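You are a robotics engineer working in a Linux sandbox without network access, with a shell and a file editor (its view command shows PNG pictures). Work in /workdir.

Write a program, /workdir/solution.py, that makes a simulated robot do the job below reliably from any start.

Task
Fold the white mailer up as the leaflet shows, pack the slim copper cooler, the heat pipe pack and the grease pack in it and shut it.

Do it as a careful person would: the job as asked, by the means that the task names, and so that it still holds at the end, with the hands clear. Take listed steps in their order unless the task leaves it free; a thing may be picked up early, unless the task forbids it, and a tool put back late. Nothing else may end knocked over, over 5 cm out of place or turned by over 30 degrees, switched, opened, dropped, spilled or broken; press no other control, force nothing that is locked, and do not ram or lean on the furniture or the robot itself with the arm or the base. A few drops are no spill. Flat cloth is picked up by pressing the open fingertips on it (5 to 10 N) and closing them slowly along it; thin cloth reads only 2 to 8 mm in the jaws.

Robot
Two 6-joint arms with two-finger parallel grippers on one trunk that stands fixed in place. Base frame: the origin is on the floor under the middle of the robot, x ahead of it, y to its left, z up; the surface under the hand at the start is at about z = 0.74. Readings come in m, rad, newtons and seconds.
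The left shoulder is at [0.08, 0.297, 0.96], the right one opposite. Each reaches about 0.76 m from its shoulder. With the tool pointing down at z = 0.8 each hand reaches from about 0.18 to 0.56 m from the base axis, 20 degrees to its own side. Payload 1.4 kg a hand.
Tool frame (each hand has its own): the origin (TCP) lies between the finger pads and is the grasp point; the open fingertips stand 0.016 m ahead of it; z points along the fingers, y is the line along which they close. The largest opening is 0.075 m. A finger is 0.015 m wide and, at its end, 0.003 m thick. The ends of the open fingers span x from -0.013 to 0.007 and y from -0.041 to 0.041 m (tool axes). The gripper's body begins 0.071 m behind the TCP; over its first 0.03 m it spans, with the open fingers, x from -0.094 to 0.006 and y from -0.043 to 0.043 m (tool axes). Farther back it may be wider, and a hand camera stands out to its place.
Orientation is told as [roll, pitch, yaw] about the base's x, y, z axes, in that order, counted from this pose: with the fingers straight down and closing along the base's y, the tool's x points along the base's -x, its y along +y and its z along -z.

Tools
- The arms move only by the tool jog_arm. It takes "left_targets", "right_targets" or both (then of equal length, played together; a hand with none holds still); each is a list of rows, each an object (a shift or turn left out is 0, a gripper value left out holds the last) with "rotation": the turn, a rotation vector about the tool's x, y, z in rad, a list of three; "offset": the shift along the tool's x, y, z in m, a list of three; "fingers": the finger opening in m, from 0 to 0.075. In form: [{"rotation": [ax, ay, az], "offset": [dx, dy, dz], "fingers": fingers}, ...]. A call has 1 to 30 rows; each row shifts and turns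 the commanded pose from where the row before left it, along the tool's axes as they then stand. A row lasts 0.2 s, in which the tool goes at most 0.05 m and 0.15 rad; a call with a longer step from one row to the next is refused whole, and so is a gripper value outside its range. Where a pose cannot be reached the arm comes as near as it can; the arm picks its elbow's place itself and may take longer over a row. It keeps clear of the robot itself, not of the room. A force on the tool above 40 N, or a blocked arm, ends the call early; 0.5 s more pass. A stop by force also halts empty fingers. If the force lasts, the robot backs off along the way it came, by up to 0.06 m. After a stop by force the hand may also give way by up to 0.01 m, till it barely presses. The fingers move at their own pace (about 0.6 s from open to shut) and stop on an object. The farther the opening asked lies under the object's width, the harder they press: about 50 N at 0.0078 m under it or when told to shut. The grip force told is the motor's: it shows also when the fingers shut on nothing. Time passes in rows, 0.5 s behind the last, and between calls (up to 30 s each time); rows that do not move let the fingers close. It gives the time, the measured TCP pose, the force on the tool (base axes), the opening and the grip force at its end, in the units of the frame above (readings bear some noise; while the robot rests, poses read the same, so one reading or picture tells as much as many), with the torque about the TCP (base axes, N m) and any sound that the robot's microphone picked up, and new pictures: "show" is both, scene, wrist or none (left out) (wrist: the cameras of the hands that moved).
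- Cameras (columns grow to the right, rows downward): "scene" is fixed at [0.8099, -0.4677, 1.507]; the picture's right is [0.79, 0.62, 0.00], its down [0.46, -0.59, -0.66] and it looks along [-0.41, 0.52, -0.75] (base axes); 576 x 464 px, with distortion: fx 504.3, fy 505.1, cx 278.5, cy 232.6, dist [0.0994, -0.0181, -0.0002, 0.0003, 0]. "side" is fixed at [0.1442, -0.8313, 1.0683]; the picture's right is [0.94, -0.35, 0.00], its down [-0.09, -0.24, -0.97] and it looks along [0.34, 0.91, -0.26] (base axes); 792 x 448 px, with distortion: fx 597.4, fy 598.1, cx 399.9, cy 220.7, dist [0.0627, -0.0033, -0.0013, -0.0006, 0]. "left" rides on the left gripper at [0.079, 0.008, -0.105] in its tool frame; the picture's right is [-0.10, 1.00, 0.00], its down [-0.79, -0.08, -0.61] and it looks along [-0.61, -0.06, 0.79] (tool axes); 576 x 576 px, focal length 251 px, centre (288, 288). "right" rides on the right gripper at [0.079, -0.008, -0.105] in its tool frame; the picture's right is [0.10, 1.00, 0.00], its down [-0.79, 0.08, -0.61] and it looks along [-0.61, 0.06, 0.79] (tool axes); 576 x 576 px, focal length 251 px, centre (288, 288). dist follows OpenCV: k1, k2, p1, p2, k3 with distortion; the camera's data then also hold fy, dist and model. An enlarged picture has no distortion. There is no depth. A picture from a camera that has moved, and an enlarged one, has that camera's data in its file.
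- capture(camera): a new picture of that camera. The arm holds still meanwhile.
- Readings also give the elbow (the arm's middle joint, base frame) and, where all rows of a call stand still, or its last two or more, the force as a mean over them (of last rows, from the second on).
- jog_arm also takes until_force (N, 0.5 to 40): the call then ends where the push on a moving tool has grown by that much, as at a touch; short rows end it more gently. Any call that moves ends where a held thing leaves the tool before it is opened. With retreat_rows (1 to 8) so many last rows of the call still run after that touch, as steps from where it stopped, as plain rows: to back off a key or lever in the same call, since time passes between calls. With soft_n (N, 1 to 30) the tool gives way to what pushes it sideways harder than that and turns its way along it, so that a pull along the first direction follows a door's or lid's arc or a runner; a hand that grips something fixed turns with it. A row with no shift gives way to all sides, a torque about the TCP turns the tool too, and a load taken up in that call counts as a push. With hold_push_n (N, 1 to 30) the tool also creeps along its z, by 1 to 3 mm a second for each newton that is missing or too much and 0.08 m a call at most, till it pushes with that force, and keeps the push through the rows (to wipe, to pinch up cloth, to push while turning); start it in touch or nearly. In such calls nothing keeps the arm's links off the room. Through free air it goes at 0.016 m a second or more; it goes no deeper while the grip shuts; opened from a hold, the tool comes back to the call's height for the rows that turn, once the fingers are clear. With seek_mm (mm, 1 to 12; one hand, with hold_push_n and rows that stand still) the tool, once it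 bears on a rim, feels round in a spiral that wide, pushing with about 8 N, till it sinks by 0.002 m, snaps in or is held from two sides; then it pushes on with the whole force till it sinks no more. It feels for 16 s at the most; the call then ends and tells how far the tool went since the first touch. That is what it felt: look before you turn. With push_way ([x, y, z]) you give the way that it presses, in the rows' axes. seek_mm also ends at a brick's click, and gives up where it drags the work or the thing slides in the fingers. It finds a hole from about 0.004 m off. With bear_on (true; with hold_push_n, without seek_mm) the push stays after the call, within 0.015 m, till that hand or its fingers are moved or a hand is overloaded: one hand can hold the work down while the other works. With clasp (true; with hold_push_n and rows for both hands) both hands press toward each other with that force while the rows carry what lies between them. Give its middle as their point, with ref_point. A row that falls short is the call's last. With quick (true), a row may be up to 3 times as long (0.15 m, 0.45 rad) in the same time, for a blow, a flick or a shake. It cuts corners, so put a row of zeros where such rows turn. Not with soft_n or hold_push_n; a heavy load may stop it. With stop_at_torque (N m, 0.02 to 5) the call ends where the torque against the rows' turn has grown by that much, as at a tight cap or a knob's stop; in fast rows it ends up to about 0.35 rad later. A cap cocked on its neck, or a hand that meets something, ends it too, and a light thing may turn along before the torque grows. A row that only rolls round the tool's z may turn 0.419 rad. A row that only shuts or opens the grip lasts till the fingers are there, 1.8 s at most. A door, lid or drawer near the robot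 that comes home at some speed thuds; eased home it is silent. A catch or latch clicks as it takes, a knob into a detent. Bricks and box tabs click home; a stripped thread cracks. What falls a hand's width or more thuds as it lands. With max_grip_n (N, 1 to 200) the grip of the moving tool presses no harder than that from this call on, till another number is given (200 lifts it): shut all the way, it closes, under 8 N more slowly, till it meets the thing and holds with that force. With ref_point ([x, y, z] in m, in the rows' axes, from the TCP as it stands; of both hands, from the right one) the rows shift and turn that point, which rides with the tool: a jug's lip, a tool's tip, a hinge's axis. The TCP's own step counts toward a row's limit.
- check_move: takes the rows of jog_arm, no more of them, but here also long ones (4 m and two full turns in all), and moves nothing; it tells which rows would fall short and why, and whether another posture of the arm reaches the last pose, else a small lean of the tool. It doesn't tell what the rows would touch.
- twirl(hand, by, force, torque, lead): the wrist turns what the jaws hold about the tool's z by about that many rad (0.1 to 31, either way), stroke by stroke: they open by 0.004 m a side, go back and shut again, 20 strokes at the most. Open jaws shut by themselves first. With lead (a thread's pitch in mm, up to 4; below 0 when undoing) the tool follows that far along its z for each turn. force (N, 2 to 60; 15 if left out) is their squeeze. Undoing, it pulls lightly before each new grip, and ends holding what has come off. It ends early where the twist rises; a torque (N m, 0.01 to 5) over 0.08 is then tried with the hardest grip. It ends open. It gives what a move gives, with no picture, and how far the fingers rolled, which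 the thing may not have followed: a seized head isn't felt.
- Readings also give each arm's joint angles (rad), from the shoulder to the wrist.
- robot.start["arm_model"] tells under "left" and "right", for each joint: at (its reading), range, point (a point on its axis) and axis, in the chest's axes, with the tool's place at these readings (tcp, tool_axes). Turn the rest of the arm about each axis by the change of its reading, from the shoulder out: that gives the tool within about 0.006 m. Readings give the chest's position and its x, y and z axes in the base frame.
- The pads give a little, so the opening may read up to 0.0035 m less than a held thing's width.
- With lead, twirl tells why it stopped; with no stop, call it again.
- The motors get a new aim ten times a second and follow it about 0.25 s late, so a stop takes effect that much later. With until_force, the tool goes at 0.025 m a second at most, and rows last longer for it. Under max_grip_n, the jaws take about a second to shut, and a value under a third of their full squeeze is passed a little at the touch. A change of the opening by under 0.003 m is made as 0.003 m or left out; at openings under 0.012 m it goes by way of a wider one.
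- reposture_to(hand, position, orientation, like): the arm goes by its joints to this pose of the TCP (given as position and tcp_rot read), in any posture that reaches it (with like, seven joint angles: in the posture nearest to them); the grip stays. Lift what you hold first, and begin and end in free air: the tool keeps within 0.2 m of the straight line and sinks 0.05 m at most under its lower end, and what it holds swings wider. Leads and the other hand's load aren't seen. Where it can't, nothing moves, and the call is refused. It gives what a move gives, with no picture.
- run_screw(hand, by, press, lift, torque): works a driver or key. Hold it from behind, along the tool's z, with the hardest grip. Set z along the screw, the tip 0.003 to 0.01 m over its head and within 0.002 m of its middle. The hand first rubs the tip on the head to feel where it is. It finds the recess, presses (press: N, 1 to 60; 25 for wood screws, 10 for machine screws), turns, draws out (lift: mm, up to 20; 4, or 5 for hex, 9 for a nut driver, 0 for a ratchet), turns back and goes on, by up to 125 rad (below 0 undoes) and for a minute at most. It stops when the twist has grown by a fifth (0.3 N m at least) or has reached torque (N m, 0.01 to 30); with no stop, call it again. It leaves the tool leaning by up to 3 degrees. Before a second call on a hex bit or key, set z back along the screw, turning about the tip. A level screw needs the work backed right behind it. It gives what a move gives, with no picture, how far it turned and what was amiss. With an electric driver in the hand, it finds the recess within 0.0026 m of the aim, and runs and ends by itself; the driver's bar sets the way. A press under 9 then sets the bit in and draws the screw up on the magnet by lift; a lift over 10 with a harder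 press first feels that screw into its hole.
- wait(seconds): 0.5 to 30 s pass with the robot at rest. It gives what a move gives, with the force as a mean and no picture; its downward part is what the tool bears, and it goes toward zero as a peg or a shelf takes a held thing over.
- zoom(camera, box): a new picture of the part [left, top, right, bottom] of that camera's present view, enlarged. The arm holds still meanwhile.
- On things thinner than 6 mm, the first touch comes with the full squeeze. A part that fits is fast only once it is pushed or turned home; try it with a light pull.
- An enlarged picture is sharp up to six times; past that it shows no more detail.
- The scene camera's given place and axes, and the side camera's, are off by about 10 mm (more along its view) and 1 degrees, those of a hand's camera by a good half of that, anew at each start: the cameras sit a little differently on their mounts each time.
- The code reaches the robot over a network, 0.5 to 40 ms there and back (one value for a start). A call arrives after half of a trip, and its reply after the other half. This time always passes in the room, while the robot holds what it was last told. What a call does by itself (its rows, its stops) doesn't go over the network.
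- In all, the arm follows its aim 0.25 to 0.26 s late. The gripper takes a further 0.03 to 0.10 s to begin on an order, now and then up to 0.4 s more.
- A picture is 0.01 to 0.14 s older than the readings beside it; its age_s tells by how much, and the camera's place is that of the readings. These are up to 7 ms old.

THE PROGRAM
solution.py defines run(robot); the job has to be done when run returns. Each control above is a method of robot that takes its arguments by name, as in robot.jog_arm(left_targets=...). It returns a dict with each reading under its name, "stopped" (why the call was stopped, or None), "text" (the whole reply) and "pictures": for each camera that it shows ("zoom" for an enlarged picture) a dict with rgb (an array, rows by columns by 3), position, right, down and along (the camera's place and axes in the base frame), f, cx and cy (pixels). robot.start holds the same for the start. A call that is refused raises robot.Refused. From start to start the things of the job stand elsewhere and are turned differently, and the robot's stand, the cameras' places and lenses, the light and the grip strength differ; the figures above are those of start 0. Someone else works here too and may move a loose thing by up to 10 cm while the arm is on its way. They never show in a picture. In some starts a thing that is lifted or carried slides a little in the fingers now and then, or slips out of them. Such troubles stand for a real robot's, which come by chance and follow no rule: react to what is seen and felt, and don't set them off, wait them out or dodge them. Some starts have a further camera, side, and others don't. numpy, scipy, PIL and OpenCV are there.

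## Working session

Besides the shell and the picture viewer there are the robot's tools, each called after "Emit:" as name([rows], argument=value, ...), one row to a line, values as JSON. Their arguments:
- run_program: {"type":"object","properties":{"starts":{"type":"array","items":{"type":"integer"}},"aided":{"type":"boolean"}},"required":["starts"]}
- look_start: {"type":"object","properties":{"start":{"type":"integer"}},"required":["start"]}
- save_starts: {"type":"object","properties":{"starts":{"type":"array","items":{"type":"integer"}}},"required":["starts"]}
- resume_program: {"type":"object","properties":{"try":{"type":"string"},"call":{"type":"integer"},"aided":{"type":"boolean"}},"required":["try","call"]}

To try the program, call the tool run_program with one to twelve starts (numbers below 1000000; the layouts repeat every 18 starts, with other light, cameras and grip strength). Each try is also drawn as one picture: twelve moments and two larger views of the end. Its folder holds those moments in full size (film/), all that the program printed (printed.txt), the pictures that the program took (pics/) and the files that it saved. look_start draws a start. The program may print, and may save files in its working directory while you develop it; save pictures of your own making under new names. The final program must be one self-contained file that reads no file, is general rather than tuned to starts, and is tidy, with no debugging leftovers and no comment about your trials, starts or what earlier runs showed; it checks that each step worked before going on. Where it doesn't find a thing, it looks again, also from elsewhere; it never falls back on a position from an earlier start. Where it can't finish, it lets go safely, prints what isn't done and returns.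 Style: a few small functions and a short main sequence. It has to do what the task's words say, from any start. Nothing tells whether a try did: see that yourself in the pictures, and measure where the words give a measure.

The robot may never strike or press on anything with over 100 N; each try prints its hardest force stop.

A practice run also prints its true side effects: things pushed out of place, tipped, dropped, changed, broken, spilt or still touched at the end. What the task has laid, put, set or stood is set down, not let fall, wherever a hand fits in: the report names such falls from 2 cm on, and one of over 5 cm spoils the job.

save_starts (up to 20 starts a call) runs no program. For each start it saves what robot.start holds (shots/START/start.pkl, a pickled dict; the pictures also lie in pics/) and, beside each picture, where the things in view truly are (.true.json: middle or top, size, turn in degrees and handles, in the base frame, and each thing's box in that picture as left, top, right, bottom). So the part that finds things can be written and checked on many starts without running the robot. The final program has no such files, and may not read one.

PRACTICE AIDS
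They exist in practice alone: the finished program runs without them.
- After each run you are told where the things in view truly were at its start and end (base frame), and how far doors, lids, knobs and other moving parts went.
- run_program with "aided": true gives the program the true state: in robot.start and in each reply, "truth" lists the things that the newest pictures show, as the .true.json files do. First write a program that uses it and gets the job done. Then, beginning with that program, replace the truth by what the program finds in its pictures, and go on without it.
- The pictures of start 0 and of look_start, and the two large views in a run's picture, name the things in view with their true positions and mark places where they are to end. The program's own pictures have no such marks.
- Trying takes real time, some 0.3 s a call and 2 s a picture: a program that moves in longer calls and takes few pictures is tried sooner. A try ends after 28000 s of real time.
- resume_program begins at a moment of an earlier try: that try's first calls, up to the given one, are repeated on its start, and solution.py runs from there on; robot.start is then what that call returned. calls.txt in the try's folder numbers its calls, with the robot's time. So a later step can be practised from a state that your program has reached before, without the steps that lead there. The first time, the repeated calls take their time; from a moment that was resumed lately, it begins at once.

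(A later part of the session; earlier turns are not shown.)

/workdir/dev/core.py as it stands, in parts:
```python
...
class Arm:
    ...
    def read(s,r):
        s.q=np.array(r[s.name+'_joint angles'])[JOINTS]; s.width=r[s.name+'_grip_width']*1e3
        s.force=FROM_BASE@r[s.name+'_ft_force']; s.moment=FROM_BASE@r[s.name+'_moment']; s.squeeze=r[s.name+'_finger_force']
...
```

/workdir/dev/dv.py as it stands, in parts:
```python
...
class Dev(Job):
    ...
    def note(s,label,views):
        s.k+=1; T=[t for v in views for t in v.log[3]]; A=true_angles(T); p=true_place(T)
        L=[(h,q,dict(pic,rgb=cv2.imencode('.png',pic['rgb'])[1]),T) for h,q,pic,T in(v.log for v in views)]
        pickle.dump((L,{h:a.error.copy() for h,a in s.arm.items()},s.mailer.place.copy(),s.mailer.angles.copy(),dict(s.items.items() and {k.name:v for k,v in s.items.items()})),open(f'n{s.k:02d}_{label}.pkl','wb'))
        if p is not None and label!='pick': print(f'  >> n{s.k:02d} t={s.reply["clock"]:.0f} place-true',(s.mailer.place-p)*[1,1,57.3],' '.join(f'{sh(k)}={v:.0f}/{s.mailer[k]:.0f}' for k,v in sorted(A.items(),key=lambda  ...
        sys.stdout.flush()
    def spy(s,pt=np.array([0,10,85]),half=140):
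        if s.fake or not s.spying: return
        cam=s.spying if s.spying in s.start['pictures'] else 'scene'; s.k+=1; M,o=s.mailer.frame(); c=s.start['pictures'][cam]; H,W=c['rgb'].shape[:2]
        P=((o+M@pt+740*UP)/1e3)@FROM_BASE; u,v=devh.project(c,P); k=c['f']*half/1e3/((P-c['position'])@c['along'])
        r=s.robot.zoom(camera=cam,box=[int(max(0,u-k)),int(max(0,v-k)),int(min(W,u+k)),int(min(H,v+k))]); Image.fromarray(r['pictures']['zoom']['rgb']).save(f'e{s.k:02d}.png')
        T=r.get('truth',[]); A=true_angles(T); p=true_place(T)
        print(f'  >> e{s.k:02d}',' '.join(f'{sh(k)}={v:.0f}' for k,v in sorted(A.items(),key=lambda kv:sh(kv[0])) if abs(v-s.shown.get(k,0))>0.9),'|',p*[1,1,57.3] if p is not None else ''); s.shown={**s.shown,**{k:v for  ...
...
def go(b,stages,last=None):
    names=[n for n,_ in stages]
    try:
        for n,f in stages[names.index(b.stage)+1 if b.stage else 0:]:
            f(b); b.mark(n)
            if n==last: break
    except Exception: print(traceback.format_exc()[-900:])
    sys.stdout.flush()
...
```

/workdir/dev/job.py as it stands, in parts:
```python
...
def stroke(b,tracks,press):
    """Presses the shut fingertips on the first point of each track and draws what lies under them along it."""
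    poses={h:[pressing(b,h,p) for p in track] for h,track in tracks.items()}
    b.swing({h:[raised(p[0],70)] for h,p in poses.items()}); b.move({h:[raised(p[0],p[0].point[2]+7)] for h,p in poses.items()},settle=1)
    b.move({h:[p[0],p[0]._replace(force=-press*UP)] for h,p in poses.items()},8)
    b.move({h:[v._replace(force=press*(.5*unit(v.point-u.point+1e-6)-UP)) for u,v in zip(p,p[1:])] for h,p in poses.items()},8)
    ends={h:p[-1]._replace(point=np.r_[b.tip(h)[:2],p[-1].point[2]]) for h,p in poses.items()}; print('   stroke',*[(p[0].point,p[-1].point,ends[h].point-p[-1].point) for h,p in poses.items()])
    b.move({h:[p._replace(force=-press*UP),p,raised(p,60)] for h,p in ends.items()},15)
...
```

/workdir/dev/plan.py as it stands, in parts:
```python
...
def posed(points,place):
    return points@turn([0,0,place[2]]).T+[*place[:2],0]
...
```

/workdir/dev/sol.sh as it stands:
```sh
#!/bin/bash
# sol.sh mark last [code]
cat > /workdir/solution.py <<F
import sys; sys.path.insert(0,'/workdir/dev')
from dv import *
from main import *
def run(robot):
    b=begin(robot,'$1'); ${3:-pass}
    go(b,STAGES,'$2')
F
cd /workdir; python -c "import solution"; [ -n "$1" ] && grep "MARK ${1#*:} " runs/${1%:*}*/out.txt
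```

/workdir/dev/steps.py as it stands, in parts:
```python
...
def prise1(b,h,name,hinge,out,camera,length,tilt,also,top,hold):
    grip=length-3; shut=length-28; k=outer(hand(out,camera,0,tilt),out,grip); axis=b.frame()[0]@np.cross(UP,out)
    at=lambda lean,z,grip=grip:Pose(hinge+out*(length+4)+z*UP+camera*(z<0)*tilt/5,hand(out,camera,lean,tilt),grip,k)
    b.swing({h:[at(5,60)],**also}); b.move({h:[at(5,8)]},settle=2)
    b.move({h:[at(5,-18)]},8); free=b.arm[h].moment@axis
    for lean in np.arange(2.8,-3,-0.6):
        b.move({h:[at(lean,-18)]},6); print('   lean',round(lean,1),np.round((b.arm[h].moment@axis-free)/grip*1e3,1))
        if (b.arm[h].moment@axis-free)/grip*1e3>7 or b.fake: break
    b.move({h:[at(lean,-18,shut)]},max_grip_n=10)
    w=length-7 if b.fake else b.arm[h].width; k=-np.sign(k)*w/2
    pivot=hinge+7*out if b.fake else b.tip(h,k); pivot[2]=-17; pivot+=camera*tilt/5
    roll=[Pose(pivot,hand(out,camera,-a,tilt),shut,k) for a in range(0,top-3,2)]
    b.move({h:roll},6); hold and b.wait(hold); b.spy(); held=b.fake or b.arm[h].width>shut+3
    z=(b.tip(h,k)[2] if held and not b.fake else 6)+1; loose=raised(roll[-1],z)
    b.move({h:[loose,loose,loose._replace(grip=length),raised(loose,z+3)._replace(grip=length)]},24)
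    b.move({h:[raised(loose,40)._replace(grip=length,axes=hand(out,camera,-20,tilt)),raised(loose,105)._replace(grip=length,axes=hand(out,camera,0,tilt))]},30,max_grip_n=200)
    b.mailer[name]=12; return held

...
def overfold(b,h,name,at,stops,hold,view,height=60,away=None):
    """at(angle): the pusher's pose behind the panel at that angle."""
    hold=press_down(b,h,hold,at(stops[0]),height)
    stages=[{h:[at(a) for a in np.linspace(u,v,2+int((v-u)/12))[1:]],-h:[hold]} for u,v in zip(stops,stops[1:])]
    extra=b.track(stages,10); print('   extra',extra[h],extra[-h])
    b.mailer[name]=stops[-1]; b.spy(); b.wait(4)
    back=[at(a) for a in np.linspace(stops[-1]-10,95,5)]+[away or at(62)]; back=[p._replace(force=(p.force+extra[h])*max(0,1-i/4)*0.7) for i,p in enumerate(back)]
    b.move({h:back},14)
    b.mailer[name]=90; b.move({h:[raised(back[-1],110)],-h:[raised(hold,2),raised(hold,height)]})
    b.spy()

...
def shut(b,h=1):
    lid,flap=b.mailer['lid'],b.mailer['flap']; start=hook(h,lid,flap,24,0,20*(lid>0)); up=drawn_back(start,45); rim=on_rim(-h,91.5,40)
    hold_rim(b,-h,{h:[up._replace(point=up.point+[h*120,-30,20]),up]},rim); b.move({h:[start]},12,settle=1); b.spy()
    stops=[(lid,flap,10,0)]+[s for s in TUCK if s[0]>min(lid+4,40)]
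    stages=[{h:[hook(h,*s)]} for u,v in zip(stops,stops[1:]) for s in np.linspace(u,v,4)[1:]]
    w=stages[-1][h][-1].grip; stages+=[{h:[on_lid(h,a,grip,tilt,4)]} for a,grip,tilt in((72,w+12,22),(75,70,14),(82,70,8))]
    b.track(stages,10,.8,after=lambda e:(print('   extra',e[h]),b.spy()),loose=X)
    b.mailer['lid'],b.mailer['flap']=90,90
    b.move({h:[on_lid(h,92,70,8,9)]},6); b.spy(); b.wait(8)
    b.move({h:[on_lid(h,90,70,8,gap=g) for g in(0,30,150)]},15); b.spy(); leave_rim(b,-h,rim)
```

```bash
cd /workdir/dev; python - <<'E'
c=open('steps.py').read()
c=c.replace("""    for lean in np.arange(2.8,-3,-0.6):
""","""    lean=5; on_table=b.fake or posed(hinge+out*(length+2),b.mailer.place)[1]>b.table.edge
    for lean in np.arange(2.8,-3,-0.6) if on_table else []:
""").replace("; print('   lean',round(lean,1),np.round((b.arm[h].moment@axis-free)/grip*1e3,1))","")
c=c.replace("    b.mailer[name]=12; return held","    print('  prise',name,'lean',round(lean,1),'w',round(w,1),held,on_table); b.mailer[name]=12; return held").replace("; print('   extra',extra[h],extra[-h])","").replace("after=lambda e:(print('   extra',e[h]),b.spy())","after=lambda e:b.spy()")
open('steps.py','w').write(c)
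c=open('job.py').read()
c=c.replace("; print('   stroke',*[(p[0].point,p[-1].point,ends[h].point-p[-1].point) for h,p in poses.items()])","")
open('job.py','w').write(c)
c=open('dv.py').read()
c=c.replace("if abs(v-s.shown.get(k,0))>1.5 or abs(v-s.mailer[k])>3))","if abs(v-s.shown.get(k,0))>1.5))")
open('dv.py','w').write(c)
E
cat > sm.sh <<'E'
#!/bin/bash
# summary of runs matching $1
for d in /workdir/runs/$1*; do echo "== $(basename $d)"; grep -v "^inspect\|MARK\|^   [a-z ]* [0-9]* \[" $d/out.txt | tr -s ' ' | sed 's/place-true//; s/\[ /[/g; s/ \]/]/g' | cut -c1-${3:-110} | grep -E "${2:-.}"; done
E
chmod +x sm.sh; ./sol.sh "" end
```

```text
(no output)
```

Emit:
run_program(starts=[3,11,2], aided=true)

```text
start 3: the program ran to its end; ended at 1229 s after 1291 calls; force stops 0; side effects: none; picture: runs/080_start3/film.png
truly, at the start (base frame, m): white mailer middle [0.456, -0.01, 0.741], turned -116.0 degrees; slim copper cooler middle [0.63, 0.434, 0.748], turned 148.0 degrees; white mailer inside top [0.46, -0.012, 0.743], turned -116.0 degrees; heat pipe pack middle [0.641, -0.262, 0.748], turned -97.0 degrees; grease pack middle [0.441, 0.235, 0.748], turned -49.0 degrees; white mailer right front ear middle [0.326, -0.075, 0.741], turned to -0.0 degrees (shut 90.0, open 0.0); white mailer right outer wall middle [0.401, -0.125, 0.741], turned to -0.0 degrees (shut 90.0, open 0.0); white mailer right wall top middle [0.384, -0.158, 0.741], turned to 0.0 degrees (shut 90.0, open 0.0); white mailer right inner wall middle [0.368, -0.191, 0.741], turned to 0.0 degrees (shut 90.0, open 0.0); white mailer front wall middle [0.375, 0.029, 0.741], turned to 0.0 degrees (shut 90.0, open 0.0); white mailer right back ear middle [0.486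, -0.153, 0.741], turned to 0.0 degrees (shut 90.0, open 0.0); white mailer left front ear middle [0.427, 0.132, 0.741], turned to -0.0 degrees (shut 90.0, open 0.0); white mailer back wall middle [0.538, -0.05, 0.741], turned to -0.0 degrees (shut 90.0, open 0.0); white mailer right lid wing middle [0.571, -0.185, 0.741], turned to 0.0 degrees (shut 90.0, open 0.0); white mailer left outer wall middle [0.512, 0.105, 0.741], turned to -0.0 degrees (shut 90.0, open 0.0); white mailer left wall top middle [0.528, 0.138, 0.741], turned to 0.0 degrees (shut 90.0, open 0.0)
truly, at the end (base frame, m): white mailer middle [0.402, 0.01, 0.741], turned -95.0 degrees; slim copper cooler middle [0.626, 0.427, 0.748], turned 143.0 degrees; white mailer inside top [0.406, 0.009, 0.743], turned -95.0 degrees; heat pipe pack middle [0.641, -0.262, 0.748], turned -97.0 degrees; grease pack middle [0.427, 0.397, 0.748], turned 1.0 degrees; white mailer right lid wing middle [0.427, -0.078, 0.865], turned to 83.9 degrees (shut 90.0, open 0.0); white mailer right wall top middle [0.393, -0.08, 0.81], turned to 88.5 degrees (shut 90.0, open 0.0); white mailer right outer wall middle [0.393, -0.083, 0.776], turned to 89.6 degrees (shut 90.0, open 0.0); white mailer right front ear middle [0.362, -0.077, 0.774], turned to 89.5 degrees (shut 90.0, open 0.0); white mailer right inner wall middle [0.394, -0.076, 0.776], turned to 90.9 degrees (shut 90.0, open 0.0); white mailer right back ear middle [0.425, -0.083, 0.775], turned to 89.5 degrees (shut 90.0, open 0.0); white mailer left inner wall middle [0.42, 0.21, 0.747], turned to 8.3 degrees (shut 90.0, open 0.0); white mailer lid middle [0.46, 0.004, 0.864], turned to 0.5 degrees (shut 90.0, open 0.0); white mailer tuck flap middle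 [0.466, 0.004, 0.949], turned to -8.3 degrees (shut 90.0, open 0.0); white mailer front wall middle [0.345, 0.015, 0.775], turned to 89.5 degrees (shut 90.0, open 0.0); white mailer left wall top middle [0.417, 0.174, 0.742], turned to -0.1 degrees (shut 90.0, open 0.0)
truly, parts that move: white mailer right front ear turns from 90 (shut) to 0 (open) degrees: -0 at the start, -70.9 to 151.4 on the way, 89.5 at the end; white mailer right outer wall turns from 90 (shut) to 0 (open) degrees: -0 at the start, -0 to 90.8 on the way, 89.6 at the end; white mailer right wall top turns from 90 (shut) to 0 (open) degrees: 0 at the start, -0.2 to 91.9 on the way, 88.5 at the end; white mailer right inner wall turns from 90 (shut) to 0 (open) degrees: 0 at the start, 0 to 110.1 on the way, 90.9 at the end; white mailer front wall turns from 90 (shut) to 0 (open) degrees: 0 at the start, -0.1 to 159 on the way, 89.5 at the end; white mailer right back ear turns from 90 (shut) to 0 (open) degrees: 0 at the start, 0 to 158.9 on the way, 89.5 at the end; white mailer left front ear turns from 90 (shut) to 0 (open) degrees: -0 at the start, -70.9 to 152.5 on the way, 71.3 at the end; white mailer back wall turns from 90 (shut) to 0 (open) degrees: -0 at the start, -0 to 88.7 on the way, 88.7 at the end

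start 11: the program ran to its end; ended at 524 s after 530 calls; force stops 0; side effects: none; picture: runs/080_start11/film.png
truly, at the start (base frame, m): white mailer middle [0.394, 0.074, 0.741], turned 95.0 degrees; slim copper cooler middle [0.273, 0.38, 0.748], turned -28.0 degrees; white mailer inside top [0.39, 0.074, 0.743], turned 95.0 degrees; heat pipe pack middle [0.391, -0.262, 0.748], turned 59.0 degrees; grease pack middle [0.455, 0.414, 0.748], turned 38.0 degrees; white mailer right wall top middle [0.38, 0.238, 0.741], turned to 0.0 degrees (shut 90.0, open 0.0); white mailer right back ear middle [0.295, 0.181, 0.741], turned to 0.0 degrees (shut 90.0, open 0.0); white mailer left back ear middle [0.315, -0.048, 0.741], turned to 0.0 degrees (shut 90.0, open 0.0); white mailer left lid wing middle [0.224, -0.048, 0.741], turned to 0.0 degrees (shut 90.0, open 0.0); white mailer right outer wall middle [0.383, 0.201, 0.741], turned to -0.0 degrees (shut 90.0, open 0.0); white mailer right inner wall middle [0.377, 0.275, 0.741], turned to 0.0 degrees (shut 90.0, open 0.0); white mailer back wall middle [0.303, 0.066, 0.741], turned to -0.0 degrees (shut 90.0, open 0.0); white mailer lid middle [0.215, 0.059, 0.741], turned to -0.0 degrees (shut 90.0, open 0.0); white mailer right lid wing middle [0.206, 0.166, 0.741], turned to 0.0 degrees (shut 90.0, open 0.0); white mailer left outer wall middle [0.405, -0.053, 0.741], turned to -0.0 degrees (shut 90.0, open 0.0); white mailer right front ear middle [0.473, 0.196, 0.741], turned to -0.0 degrees (shut 90.0, open 0.0)
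truly, at the end (base frame, m): white mailer middle [0.337, -0.003, 0.742], turned -92.0 degrees; slim copper cooler middle [0.273, 0.38, 0.748], turned -28.0 degrees; white mailer inside top [0.341, -0.003, 0.743], turned -92.0 degrees; heat pipe pack middle [0.422, -0.401, 0.748], turned 0.0 degrees; grease pack middle [0.455, 0.414, 0.748], turned 38.0 degrees; white mailer right front ear middle [0.246, -0.116, 0.75], turned to 0.0 degrees (shut 90.0, open 0.0); white mailer front wall middle [0.248, -0.001, 0.751], turned to 15.7 degrees (shut 90.0, open 0.0); white mailer left back ear middle [0.428, 0.083, 0.767], turned to 93.2 degrees (shut 90.0, open 0.0); white mailer back wall middle [0.427, -0.006, 0.742], turned to -0.0 degrees (shut 90.0, open 0.0); white mailer left outer wall middle [0.34, 0.124, 0.742], turned to -0.0 degrees (shut 90.0, open 0.0); white mailer right outer wall middle [0.333, -0.131, 0.742], turned to 0.0 degrees (shut 90.0, open 0.0); white mailer right back ear middle [0.423, -0.094, 0.767], turned to 92.9 degrees (shut 90.0, open 0.0); white mailer left front ear middle [0.252, 0.114, 0.75], turned to 0.0 degrees (shut 90.0, open 0.0); white mailer left wall top middle [0.341, 0.161, 0.742], turned to 0.2 degrees (shut 90.0, open 0.0); white mailer right wall top middle [0.332, -0.168, 0.742], turned to 0.0 degrees (shut 90.0, open 0.0); white mailer lid middle [0.516, -0.008, 0.741], turned to 0.0 degrees (shut 90.0, open 0.0)
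truly, parts that move: white mailer right wall top turns from 90 (shut) to 0 (open) degrees: 0 at the start, -0.1 to 1 on the way, 0 at the end; white mailer right back ear turns from 90 (shut) to 0 (open) degrees: 0 at the start, 0 to 159 on the way, 92.9 at the end; white mailer left back ear turns from 90 (shut) to 0 (open) degrees: 0 at the start, 0 to 159.8 on the way, 93.2 at the end; white mailer left lid wing turns from 90 (shut) to 0 (open) degrees: 0 at the start, 0 to 0 on the way, 0 at the end; white mailer right outer wall turns from 90 (shut) to 0 (open) degrees: -0 at the start, -0 to 0.1 on the way, 0 at the end; white mailer right inner wall turns from 90 (shut) to 0 (open) degrees: 0 at the start, 0 to 31.8 on the way, 10.8 at the end; white mailer back wall turns from 90 (shut) to 0 (open) degrees: -0 at the start, -0 to -0 on the way, -0 at the end; white mailer lid turns from 90 (shut) to 0 (open) degrees: -0 at the start, -0 to -0 on the way, 0 at the end

start 2: the program ran to its end; ended at 818 s after 841 calls; force stops 1, the hardest at 54 N; side effects: parcel sink is still touched; picture: runs/080_start2/film.png
truly, at the start (base frame, m): white mailer middle [0.361, 0.12, 0.741], turned -117.0 degrees; slim copper cooler middle [0.249, 0.358, 0.748], turned -173.0 degrees; white mailer inside top [0.365, 0.118, 0.743], turned -117.0 degrees; heat pipe pack middle [0.463, -0.206, 0.748], turned -147.0 degrees; grease pack middle [0.441, 0.445, 0.748], turned -70.0 degrees; white mailer right wall top middle [0.287, -0.027, 0.741], turned to 0.0 degrees (shut 90.0, open 0.0); white mailer right inner wall middle [0.271, -0.06, 0.741], turned to 0.0 degrees (shut 90.0, open 0.0); white mailer left front ear middle [0.333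, 0.263, 0.741], turned to -0.0 degrees (shut 90.0, open 0.0); white mailer right outer wall middle [0.304, 0.006, 0.741], turned to -0.0 degrees (shut 90.0, open 0.0); white mailer right front ear middle [0.23, 0.057, 0.741], turned to -0.0 degrees (shut 90.0, open 0.0); white mailer right back ear middle [0.389, -0.023, 0.741], turned to 0.0 degrees (shut 90.0, open 0.0); white mailer left outer wall middle [0.418, 0.234, 0.741], turned to -0.0 degrees (shut 90.0, open 0.0); white mailer left wall top middle [0.435, 0.267, 0.741], turned to 0.0 degrees (shut 90.0, open 0.0); white mailer front wall middle [0.28, 0.16, 0.741], turned to 0.0 degrees (shut 90.0, open 0.0); white mailer left inner wall middle [0.451, 0.3, 0.741], turned to 0.0 degrees (shut 90.0, open 0.0); white mailer right lid wing middle [0.473, -0.056, 0.741], turned to 0.0 degrees (shut 90.0, open 0.0)
truly, at the end (base frame, m): white mailer middle [0.523, -0.013, 0.798], turned -1.0 degrees; slim copper cooler middle [0.251, 0.36, 0.748], turned -172.0 degrees; white mailer inside top [0.523, -0.012, 0.794], turned -1.0 degrees; heat pipe pack middle [0.445, -0.396, 0.748], turned 180.0 degrees; grease pack middle [0.441, 0.445, 0.748], turned -70.0 degrees; white mailer left lid wing middle [0.418, 0.112, 0.743], turned to -0.9 degrees (shut 90.0, open 0.0); white mailer tuck flap middle [0.527, 0.195, 0.744], turned to -6.4 degrees (shut 90.0, open 0.0); white mailer left front ear middle [0.434, 0.021, 0.829], turned to 89.5 degrees (shut 90.0, open 0.0); white mailer left outer wall middle [0.43, 0.023, 0.798], turned to 89.6 degrees (shut 90.0, open 0.0); white mailer left inner wall middle [0.437, 0.024, 0.798], turned to 93.2 degrees (shut 90.0, open 0.0); white mailer left back ear middle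 [0.434, 0.021, 0.767], turned to 89.5 degrees (shut 90.0, open 0.0); white mailer left wall top middle [0.434, 0.057, 0.798], turned to 86.1 degrees (shut 90.0, open 0.0); white mailer front wall middle [0.524, 0.021, 0.854], turned to 91.1 degrees (shut 90.0, open 0.0); white mailer lid middle [0.525, 0.11, 0.744], turned to 2.3 degrees (shut 90.0, open 0.0); white mailer back wall middle [0.524, 0.021, 0.742], turned to 90.1 degrees (shut 90.0, open 0.0); white mailer right front ear middle [0.614, 0.017, 0.829], turned to 89.5 degrees (shut 90.0, open 0.0)
truly, parts that move: white mailer right wall top turns from 90 (shut) to 0 (open) degrees: 0 at the start, -0.1 to 97.8 on the way, 81.2 at the end; white mailer right inner wall turns from 90 (shut) to 0 (open) degrees: 0 at the start, 0 to 111.6 on the way, 98.1 at the end; white mailer left front ear turns from 90 (shut) to 0 (open) degrees: -0 at the start, -64 to 149.7 on the way, 89.5 at the end; white mailer right outer wall turns from 90 (shut) to 0 (open) degrees: -0 at the start, -0 to 90.4 on the way, 89.7 at the end; white mailer right front ear turns from 90 (shut) to 0 (open) degrees: -0 at the start, -64 to 151.6 on the way, 89.5 at the end; white mailer right back ear turns from 90 (shut) to 0 (open) degrees: 0 at the start, 0 to 157.5 on the way, 89.5 at the end; white mailer left outer wall turns from 90 (shut) to 0 (open) degrees: -0 at the start, -0 to 90.4 on the way, 89.6 at the end; white mailer left wall top turns from 90 (shut) to 0 (open) degrees: 0 at the start, -0.2 to 99.4 on the way, 86.1 at the end
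```

```bash
cd /workdir; dev/sm.sh 080
```

```text
== 080_start11
survey 0.85 [-78. 396.3 -174.9] [87.3 90.9 91.2 91.7 93.3] 0.9536340852130325
 >> n01 t=42  [-4. 2.3 0.1] 
 edge 176.0
goal [0. 346. 0.]
 pick heat pipe pack 1 20 83 [258. 396. 148.5] [0.5 1. 0.]
 width 35.6
 park heat pipe pack [400. 430. -90.]
 aim [-89.5 382.3 -128.9]
blank 1.47 [-86.9 395.5 -137.4] [95.2 96.]
 >> n03 t=95  [-2.9 1.5 -0.4] 
 aim [-84.9 368.3 -98.1]
blank 1.45 [-90.7 376.3 -104.7] [98.3 95.7]
 >> n04 t=117  [-4.7 1.3 0.3] 
 aim [-73.2 347.6 -69.2]
blank 1.48 [-78. 354.4 -82.2] [99.4 97.8]
 >> n05 t=138  [-4. 1.4 -0.2] 
 aim [-53. 330.6 -48.]
blank 1.49 [-60.2 332.7 -58.4] [99.4 98.8]
 >> n06 t=159  [-4.2 -0.3 0.6] 
 aim [-28.8 318.3 -25.4]
blank 1.51 [-31.3 328.9 -29.7] [97.9 97.1]
 >> n07 t=180  [-4.3 0.9 0.3] 
 aim [3.1 315.4 2.8]
blank 1.52 [-7.6 327.9 -2.5] [97.9 97.9]
 >> n08 t=201  [-4.6 0.9 0.5] 
 aim [1.5 349.6 0.5]
blank 1.65 [-0.8 341. -1.3] [98.4 99.5]
 >> n09 t=219  [-3.8 1. 0.7] 
 aim [0.2 347. 0.3]
blank 1.68 [-0.6 343.5 -1.] [97.8 96.8]
 >> n10 t=237  [-4.6 1.5 0.] 
survey 1.18 [-0.4 345.2 -1.] [89.6 89.6 89.9 90.5 90.8] 0.9436835239815373
 >> n11 t=278  [-4.4 3.2 0.] 
 edge 176.0
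 prise ('back ear', 1) lean 2.8 w 44.0 True True
 >> n12 t=317  [-4. 3. 0.7] be+=12/12
 >> n13 t=350  [-3.8 4.1 0.7] be+=93/95
 prise ('back ear', -1) lean 2.8 w 44.8 True True
 >> n14 t=381  [-3.4 3.1 -0.2] be-=12/12
 >> n15 t=415  [-3.8 2.8 -0.2] be-=93/93
 prise ('inner', 1) lean 1.6 w 59.1 True True
 >> n16 t=448  [-3.6 3.3 0.7] i+=11/15
 prise ('inner', -1) lean 1.6 w 57.8 True True
 >> n17 t=480  [-3.1 3. -0.1] i-=11/11
 prise front lean 2.2 w 59.7 True True
 >> n18 t=519  [-3.3 3.6 0.6] F=16/15
{h:s.line(h,p,step) for h,p in poses.items()},settle,**options)
 ~~~~~~^^^^^^^^^^^^^^^^^^^^^^^^^^^^^^^^^^^^^^^^^^^^^^^^^^^^^^^^^^^^^^^^
 File "/workdir/dev/dv.py", line 23, in play
 if not s.fake: return Job.play(s,paths,settle,**o)
 ~~~~~~~~^^^^^^^^^^^^^^^^^^^^
 File "/workdir/dev/core.py", line 144, in play
 while not s.send({h:s.arm[h].rows(path) for h,path in paths.items()},**options):
 ~~~~~~^^^^^^^^^^^^^^^^^^^^^^^^^^^^^^^^^^^^^^^^^^^^^^^^^^^^^^^^^^^^^^^
 File "/workdir/dev/core.py", line 136, in send
 if 'every row' not in text: raise Trouble(text[:200])
 ^^^^^^^^^^^^^^^^^^^^^^^^^
core.Trouble: right hand would fall short: row 1, 2, 3 (row 1: the arm would meet the robot's body; short by 0
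== 080_start2
survey 0.84 [-116. 347.1 -27.1] [90.5 90.7 91.3 93.1 93.8] 0.9575369635773531
 >> n01 t=40  [4. -13.9 -0.1] 
 edge 156.0
goal [0. 356. 0.]
 pick heat pipe pack 1 20 75 [208. 447. 123.] [-1.5 2. 0.]
 width 35.5
 park heat pipe pack [400. 430. -90.]
 aim [-1.4 327.7 -27.1]
blank 1.71 [-20.4 336.7 -26.1] [96.6 96.4]
 >> n03 t=89  [3.6 -16.3 -0.1] 
 aim [4.2 325. 5.2]
blank 1.62 [-5.3 328. -4.5] [98. 96.4]
 >> n04 t=109  [4.7 -16. -0.5] 
 aim [1.1 361.6 0.9]
blank 1.58 [-1.4 349.4 -1.4] [97.4 95.8]
 >> n05 t=128  [3.6 -15.6 -0.4] 
 aim [0.3 357.3 0.3]
blank 1.7 [-0.5 352.3 -1.] [96.3 98.4]
 >> n06 t=146  [3.5 -16.7 -0.] 
survey 1.22 [-0.2 353.2 -1.] [88.3 89. 92.8 93.3 93.7] 0.9515869533421091
 >> n07 t=185  [3.8 -15.8 -0.] 
 edge 156.0
 prise ('back ear', 1) lean 2.8 w 42.9 True True
 >> n08 t=223  [2.7 -15.9 -0.2] be+=12/12
 >> n09 t=255  [3.3 -16.2 -0.2] be+=92/93
 prise ('back ear', -1) lean 2.8 w 42.5 True True
 >> n10 t=285  [3.7 -16.1 -1.] be-=12/12
 >> n11 t=318  [4.2 -16.3 -1.] be-=92/92
 prise ('inner', 1) lean 2.2 w 58.1 True True
 >> n12 t=349  [3.7 -16.3 -1.] i+=10/13
 prise ('inner', -1) lean 1.6 w 59.6 True True
 >> n13 t=381  [3.7 -15.7 -0.6] i-=10/10
 prise front lean 2.8 w 58.5 True True
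 >> n14 t=418  [3.6 -15.7 -0.1] F=16/15
 >> n15 t=457  [3.4 -15.3 -0.9] F=90/90 fe+=-32/-1 fe-=-32/0
 >> n16 t=492  [3.4 -15.3 -0.9] F=85/82 fe+=88/92
 >> n17 t=527  [4.2 -15.3 -0.9] fe-=87/92
 >> n18 t=571  [3.2 -15.9 -0.2] B=85/83 be-=90/93
 SOUND click, click
 >> n19 t=619  [3. -14.6 0.1] F=88/87 be+=90/93 fe+=90/93 i+=99/89 o+=90/85 t+=81/87
 SOUND click, click
 >> n20 t=668  [3.9 -15.5 0.1] fe-=90/92 i-=93/90 o-=90/89 t-=86/90
 >> n21 t=717  [81.1 12.3 26.5] B=90/84 Fl=-9/4 w+=86/91
 >> n22 t=765  [0.1 -123.6 -93.6] Fl=-6/2 L=2/4
 >> n23 t=811  [-3.8 -148.1 -91.7] F=91/90
 STOPPED stopped in row 3 (left hand): the force on the tool passed its limit at 54 N (the readings are from a
 14, in move
 def move(s,poses,*a,**k): Job.move(s,poses,*a,**k); s.report(poses)
 ~~~~~~~~^^^^^^^^^^^^^^^^
 File "/workdir/dev/core.py", line 167, in move
 return s.play({h:s.line(h,p,step) for h,p in poses.items()},settle,**options)
 ~~~~~~^^^^^^^^^^^^^^^^^^^^^^^^^^^^^^^^^^^^^^^^^^^^^^^^^^^^^^^^^^^^^^^^
 File "/workdir/dev/dv.py", line 23, in play
 if not s.fake: return Job.play(s,paths,settle,**o)
 ~~~~~~~~^^^^^^^^^^^^^^^^^^^^
 File "/workdir/dev/core.py", line 145, in play
 if 'left the tool' not in s.reply['stopped']: raise Trouble(s.reply['stopped'])
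 ^^^^^^^^^^^^^^^^^^^^^^^^^^^^^^^^^
core.Trouble: stopped in row 3 (left hand): the force on the tool passed its limit at 54 N (the readings are f
== 080_start3
survey 1.26 [9. 458.7 -25.8] [80.7 88.7 90.2 90.4 91.3] 0.9510195921631347
 >> n01 t=40  [-1. 2.7 0.2] 
 edge 324.0
goal [0. 400. 0.]
 pick grease pack -1 20 48 [-237.5 443.5 41.5] [-0.5 0.5 0.]
 width 27.400000000000002
 park grease pack [-400. 430. -90.]
 aim [0.8 405.4 -2.6]
blank 1.34 [-1. 425.6 -10.5] [97.2 96.8]
 >> n03 t=90  [-1. 0.6 0.5] 
 aim [0.2 395.1 2.1]
blank 1.5 [-0.6 409.7 -3.6] [98.9 97.6]
 >> n04 t=108  [-0.6 0.7 0.4] 
 aim [0.1 398.1 0.7]
blank 1.48 [-0.1 409.7 -2.5] [97.1 99.4]
 >> n05 t=126  [-0.1 0.7 0.5] 
 aim [0. 398.1 0.5]
blank 1.53 [-0.2 409.6 -2.4] [97.3 100.]
 >> n06 t=144  [-0.2 0.6 0.6] 
 aim [0. 398.1 0.5]
blank 1.53 [-0.7 409.2 -2.4] [98.3 98.2]
 >> n07 t=161  [-0.7 0.2 0.6] 
 aim [0.1 398.2 0.5]
blank 1.53 [-0.5 409.7 -2.4] [98.3 97.6]
 >> n08 t=179  [-0.5 0.7 -0.4] 
 aim [0.1 398.1 0.5]
blank 1.56 [-0.8 409.2 -2.3] [97.8 97.1]
 >> n09 t=196  [-0.8 0.2 -0.3] 
 aim [0.2 398.2 0.5]
blank 1.51 [-0.7 408.5 -2.1] [98.4 98.7]
 >> n10 t=214  [-0.7 0.5 -0.1] 
 aim [0.1 398.3 0.4]
blank 1.55 [-0.4 407.9 -2.1] [98.4 99.4]
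 >> n11 t=232  [-0.4 -0.1 -0.1] 
 aim [0.1 398.4 0.4]
blank 1.51 [-0.6 408.2 -2.1] [98.9 97.5]
 >> n12 t=249  [-0.6 0.2 -0.1] 
 aim [0.1 398.4 0.4]
blank 1.54 [-0.3 408.3 -2.1] [98.9 98.2]
 >> n13 t=267  [-0.3 0.3 -0.1] 
 aim [0.1 398.3 0.4]
blank 1.56 [-0.6 408.5 -2.1] [98.3 98.8]
 >> n14 t=284  [-0.6 0.5 -0.1] 
 aim [0.1 398.3 0.4]
blank 1.52 [-0.3 408.3 -2.1] [98.3 98.1]
 >> n15 t=301  [-0.3 0.3 -0.1] 
 aim [0.1 398.3 0.4]
blank 1.51 [-0.6 408.6 -2.1] [97.8 96.1]
 >> n16 t=319  [-0.6 0.6 -0.1] 
 aim [0.1 398.3 0.4]
blank 1.56 [-0.5 408.2 -2.] [97.8 98.3]
 >> n17 t=336  [-0.5 0.2 -0.] 
 aim [0.1 398.4 0.4]
blank 1.55 [-0.6 408.4 -2.1] [97.8 98.8]
 >> n18 t=354  [-0.6 0.4 -0.1] 
 aim [0.1 398.3 0.4]
blank 1.53 [-0.4 407.9 -2.] [98.4 98.2]
 >> n19 t=371  [-0.4 -0.1 -0.] 
 aim [0.1 398.4 0.4]
blank 1.55 [-0.6 407.9 -2.] [96.7 97.1]
 >> n20 t=389  [-0.6 -0.1 -0.] 
 aim [0.1 398.4 0.4]
blank 1.54 [-0.5 407.8 -2.] [98.9 97.7]
 >> n21 t=406  [-0.5 0.8 -0.] 
 aim [0.1 398.5 0.4]
blank 1.53 [-0.2 408.1 -2.] [98.3 97.6]
 >> n22 t=424  [-0.2 1.1 0.] 
 aim [0. 398.4 0.4]
blank 1.5 [-1.5 408.3 -2.1] [99.4 98.1]
 >> n23 t=441  [-1.5 1.3 -0.1] 
 aim [0.3 398.3 0.4]
blank 1.56 [-0.7 406.8 -1.9] [99.5 98.9]
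 >> n24 t=458  [-0.7 -0.2 0.1] 
survey 1.25 [-0.1 408.5 -1.8] [91.1 91.5 91.9 93.2 93.5] 0.9539480657127716
 >> n25 t=498  [-0.1 1.5 0.2] 
 edge 324.0
 prise ('back ear', 1) lean 2.8 w 43.0 True True
 >> n26 t=536  [-1.1 0.3 -0.2] be+=12/11
 >> n27 t=568  [-0.6 0.5 -0.2] be+=93/93
 prise ('back ear', -1) lean 2.2 w 42.8 True True
 >> n28 t=599  [0.1 0.3 -0.] be-=11/12
 >> n29 t=632  [-0.1 0.7 -0.] be-=92/91
 prise ('inner', 1) lean 2.2 w 57.4 True True
 >> n30 t=663  [-0.5 0.7 0.3] i+=9/12
 prise ('inner', -1) lean 1.0 w 57.2 True True
 >> n31 t=696  [-0.6 0.6 -0.1] i-=8/9
 UNREACHABLE 1 [74. -66. 10.] 4.5 [37. 62. 65. 81. 69. -57.]
 UNREACHABLE 1 [74. -66. 10.] 4.5 [37. 62. 65. 81. 69. -57.]
 UNREACHABLE 1 [74. -66. 10.] 4.5 [37. 62. 65. 81. 69. -57.]
 UNREACHABLE 1 [74. -66. 13.] 6.6 [37. 62. 65. 81. 69. -57.]
 prise front lean 5 w 57.4 True False
 >> n32 t=733  [-0.2 1.5 -0.2] F=18/18
 >> n33 t=772  [-0.3 0.4 -0.1] F=92/90 fe+=-38/-1 fe-=-38/-1
 >> n34 t=807  [0. 0.6 -0.1] F=85/85 fe+=88/89
 >> n35 t=842  [0.8 0.4 0.1] fe-=88/86
 >> n36 t=885  [-2.6 13.8 -4.1] B=84/86 be+=91/95 be-=88/91
 STOPPED stopped in row 13 (right hand): the held thing left the tool; the commanded pose is now the measured 
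 SOUND click, click
 >> n37 t=936  [-0.4 3.2 0.4] B=86/89 F=88/86 be-=91/93 fe+=90/88 i+=91/90 o+=90/89 t+=90/90
 >> n38 t=985  [1.9 2.1 1.3] be-=75/87 fe-=70/84
 >> n39 t=1035  [1.7 1.8 0.4] B=89/87 Fl=-8/-8 L=0/3 w+=84/84
 UNREACHABLE -1 [-178. 59. 234.] 24.6 [11. 36. 55. 81. 61. -84.]
 >> n40 t=1086  [1.5 1.7 0.8] 
 UNREACHABLE -1 [-68. 59. 256.] 37.2 [24. 44. 37. 81. 61. -69.]
 >> n41 t=1132  [1.6 1.4 0.8] 
 UNREACHABLE -1 [-434. 630. 110.] 7.5 [-17. 71. 22. 66. 67. -47.]
 pick slim copper cooler -1 30 57 [-434. 633. 60.] [0.5 2.5 3.]
 width 48.0
 UNREACHABLE -1 [-434. 633. 80.] 2.4 [-17. 76. 19. 65. 67. -47.]
 UNREACHABLE -1 [-434. 633. 80.] 2.4 [-17. 76. 19. 65. 67. -47.]
 seek slim copper cooler 76 [-432. 630.5 57.]
 UNREACHABLE -1 [-432. 630. 110.] 6.7 [-17. 70. 24. 65. 67. -47.]
 pick slim copper cooler -1 30 39 [-448.5 621.5 112.5] [-16.5 -9. 55.5]
 UNREACHABLE -1 [-419. 634. 105.] 7.1 [-16. 72. 21. 66. 65. -47.]
 pick slim copper cooler -1 30 21 [-456. 624. 136.] [-7.5 2.5 23.5]
 seek slim copper cooler 78 [-432. 630.5 55.5]
 pick slim copper cooler -1 38 38 [-441. 617. 160.] [-9. -13.5 104.5]
 pick slim copper cooler -1 38 62 [-440. 633. 44.5] [1. 16. -115.5]
 pick slim copper cooler -1 45 36 [-428. 614.5 147.] [12. -18.5 102.5]
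 pick slim copper cooler -1 30 72 [-433. 628. 53.] [-5. 13.5 -94.]
 pick slim copper cooler -1 38 40 [-433.5 616.5 153.] [-0.5 -11.5 100.]
Traceback (most recent call last):
 File "/workdir/dev/dv.py", line 64, in go
 f(b); b.mark(n)
 ~^^^
 File "/workdir/dev/main.py", line 15, in <lambda>
 ('bw',back_wall),('r1',right_side),('r2',left_side),('w1',then(wing,1)),('w2',then(wing,-1)),('cf',flap)]+[(f
 ~~~~^^^^^^^^^^^^^^
 File "/workdir/dev/job.py", line 140, in pack
 b.in_table_frame(); h,lean=pick(b,item); b.in_mailer_frame()
 ~~~~^^^^^^^^
 File "/workdir/dev/job.py", line 114, in pick
 raise Trouble(f'the {item.name} could not be picked up')
core.Trouble: the slim copper cooler could not be picked up
```

```bash
cd /workdir; sed -i 's|glob.glob(f./workdir/runs/{run}\*/mark_{name}.pkl.)|glob.glob(f"/workdir/runs/{run}/mark_{name}.pkl" if "start" in run else f"/workdir/runs/{run}*/mark_{name}.pkl")|' dev/dv.py; sed -i 's|runs/${1%:\*}\*/out.txt|runs/${1%:*}*/out.txt -H|' dev/sol.sh; sed -i 's/except Exception: print(traceback.format_exc()\[-900:\])/except Exception as e: print("FAILED",repr(e)[:300],[f"{f.name}:{f.lineno}" for f in traceback.extract_tb(e.__traceback__)][1:])/' dev/dv.py; dev/sol.sh 080_start2:r2 w1 "b.spying='side'; b.verbose=True"
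```

```text
runs/080_start2/out.txt:----- MARK r2 call 713 t 668
```

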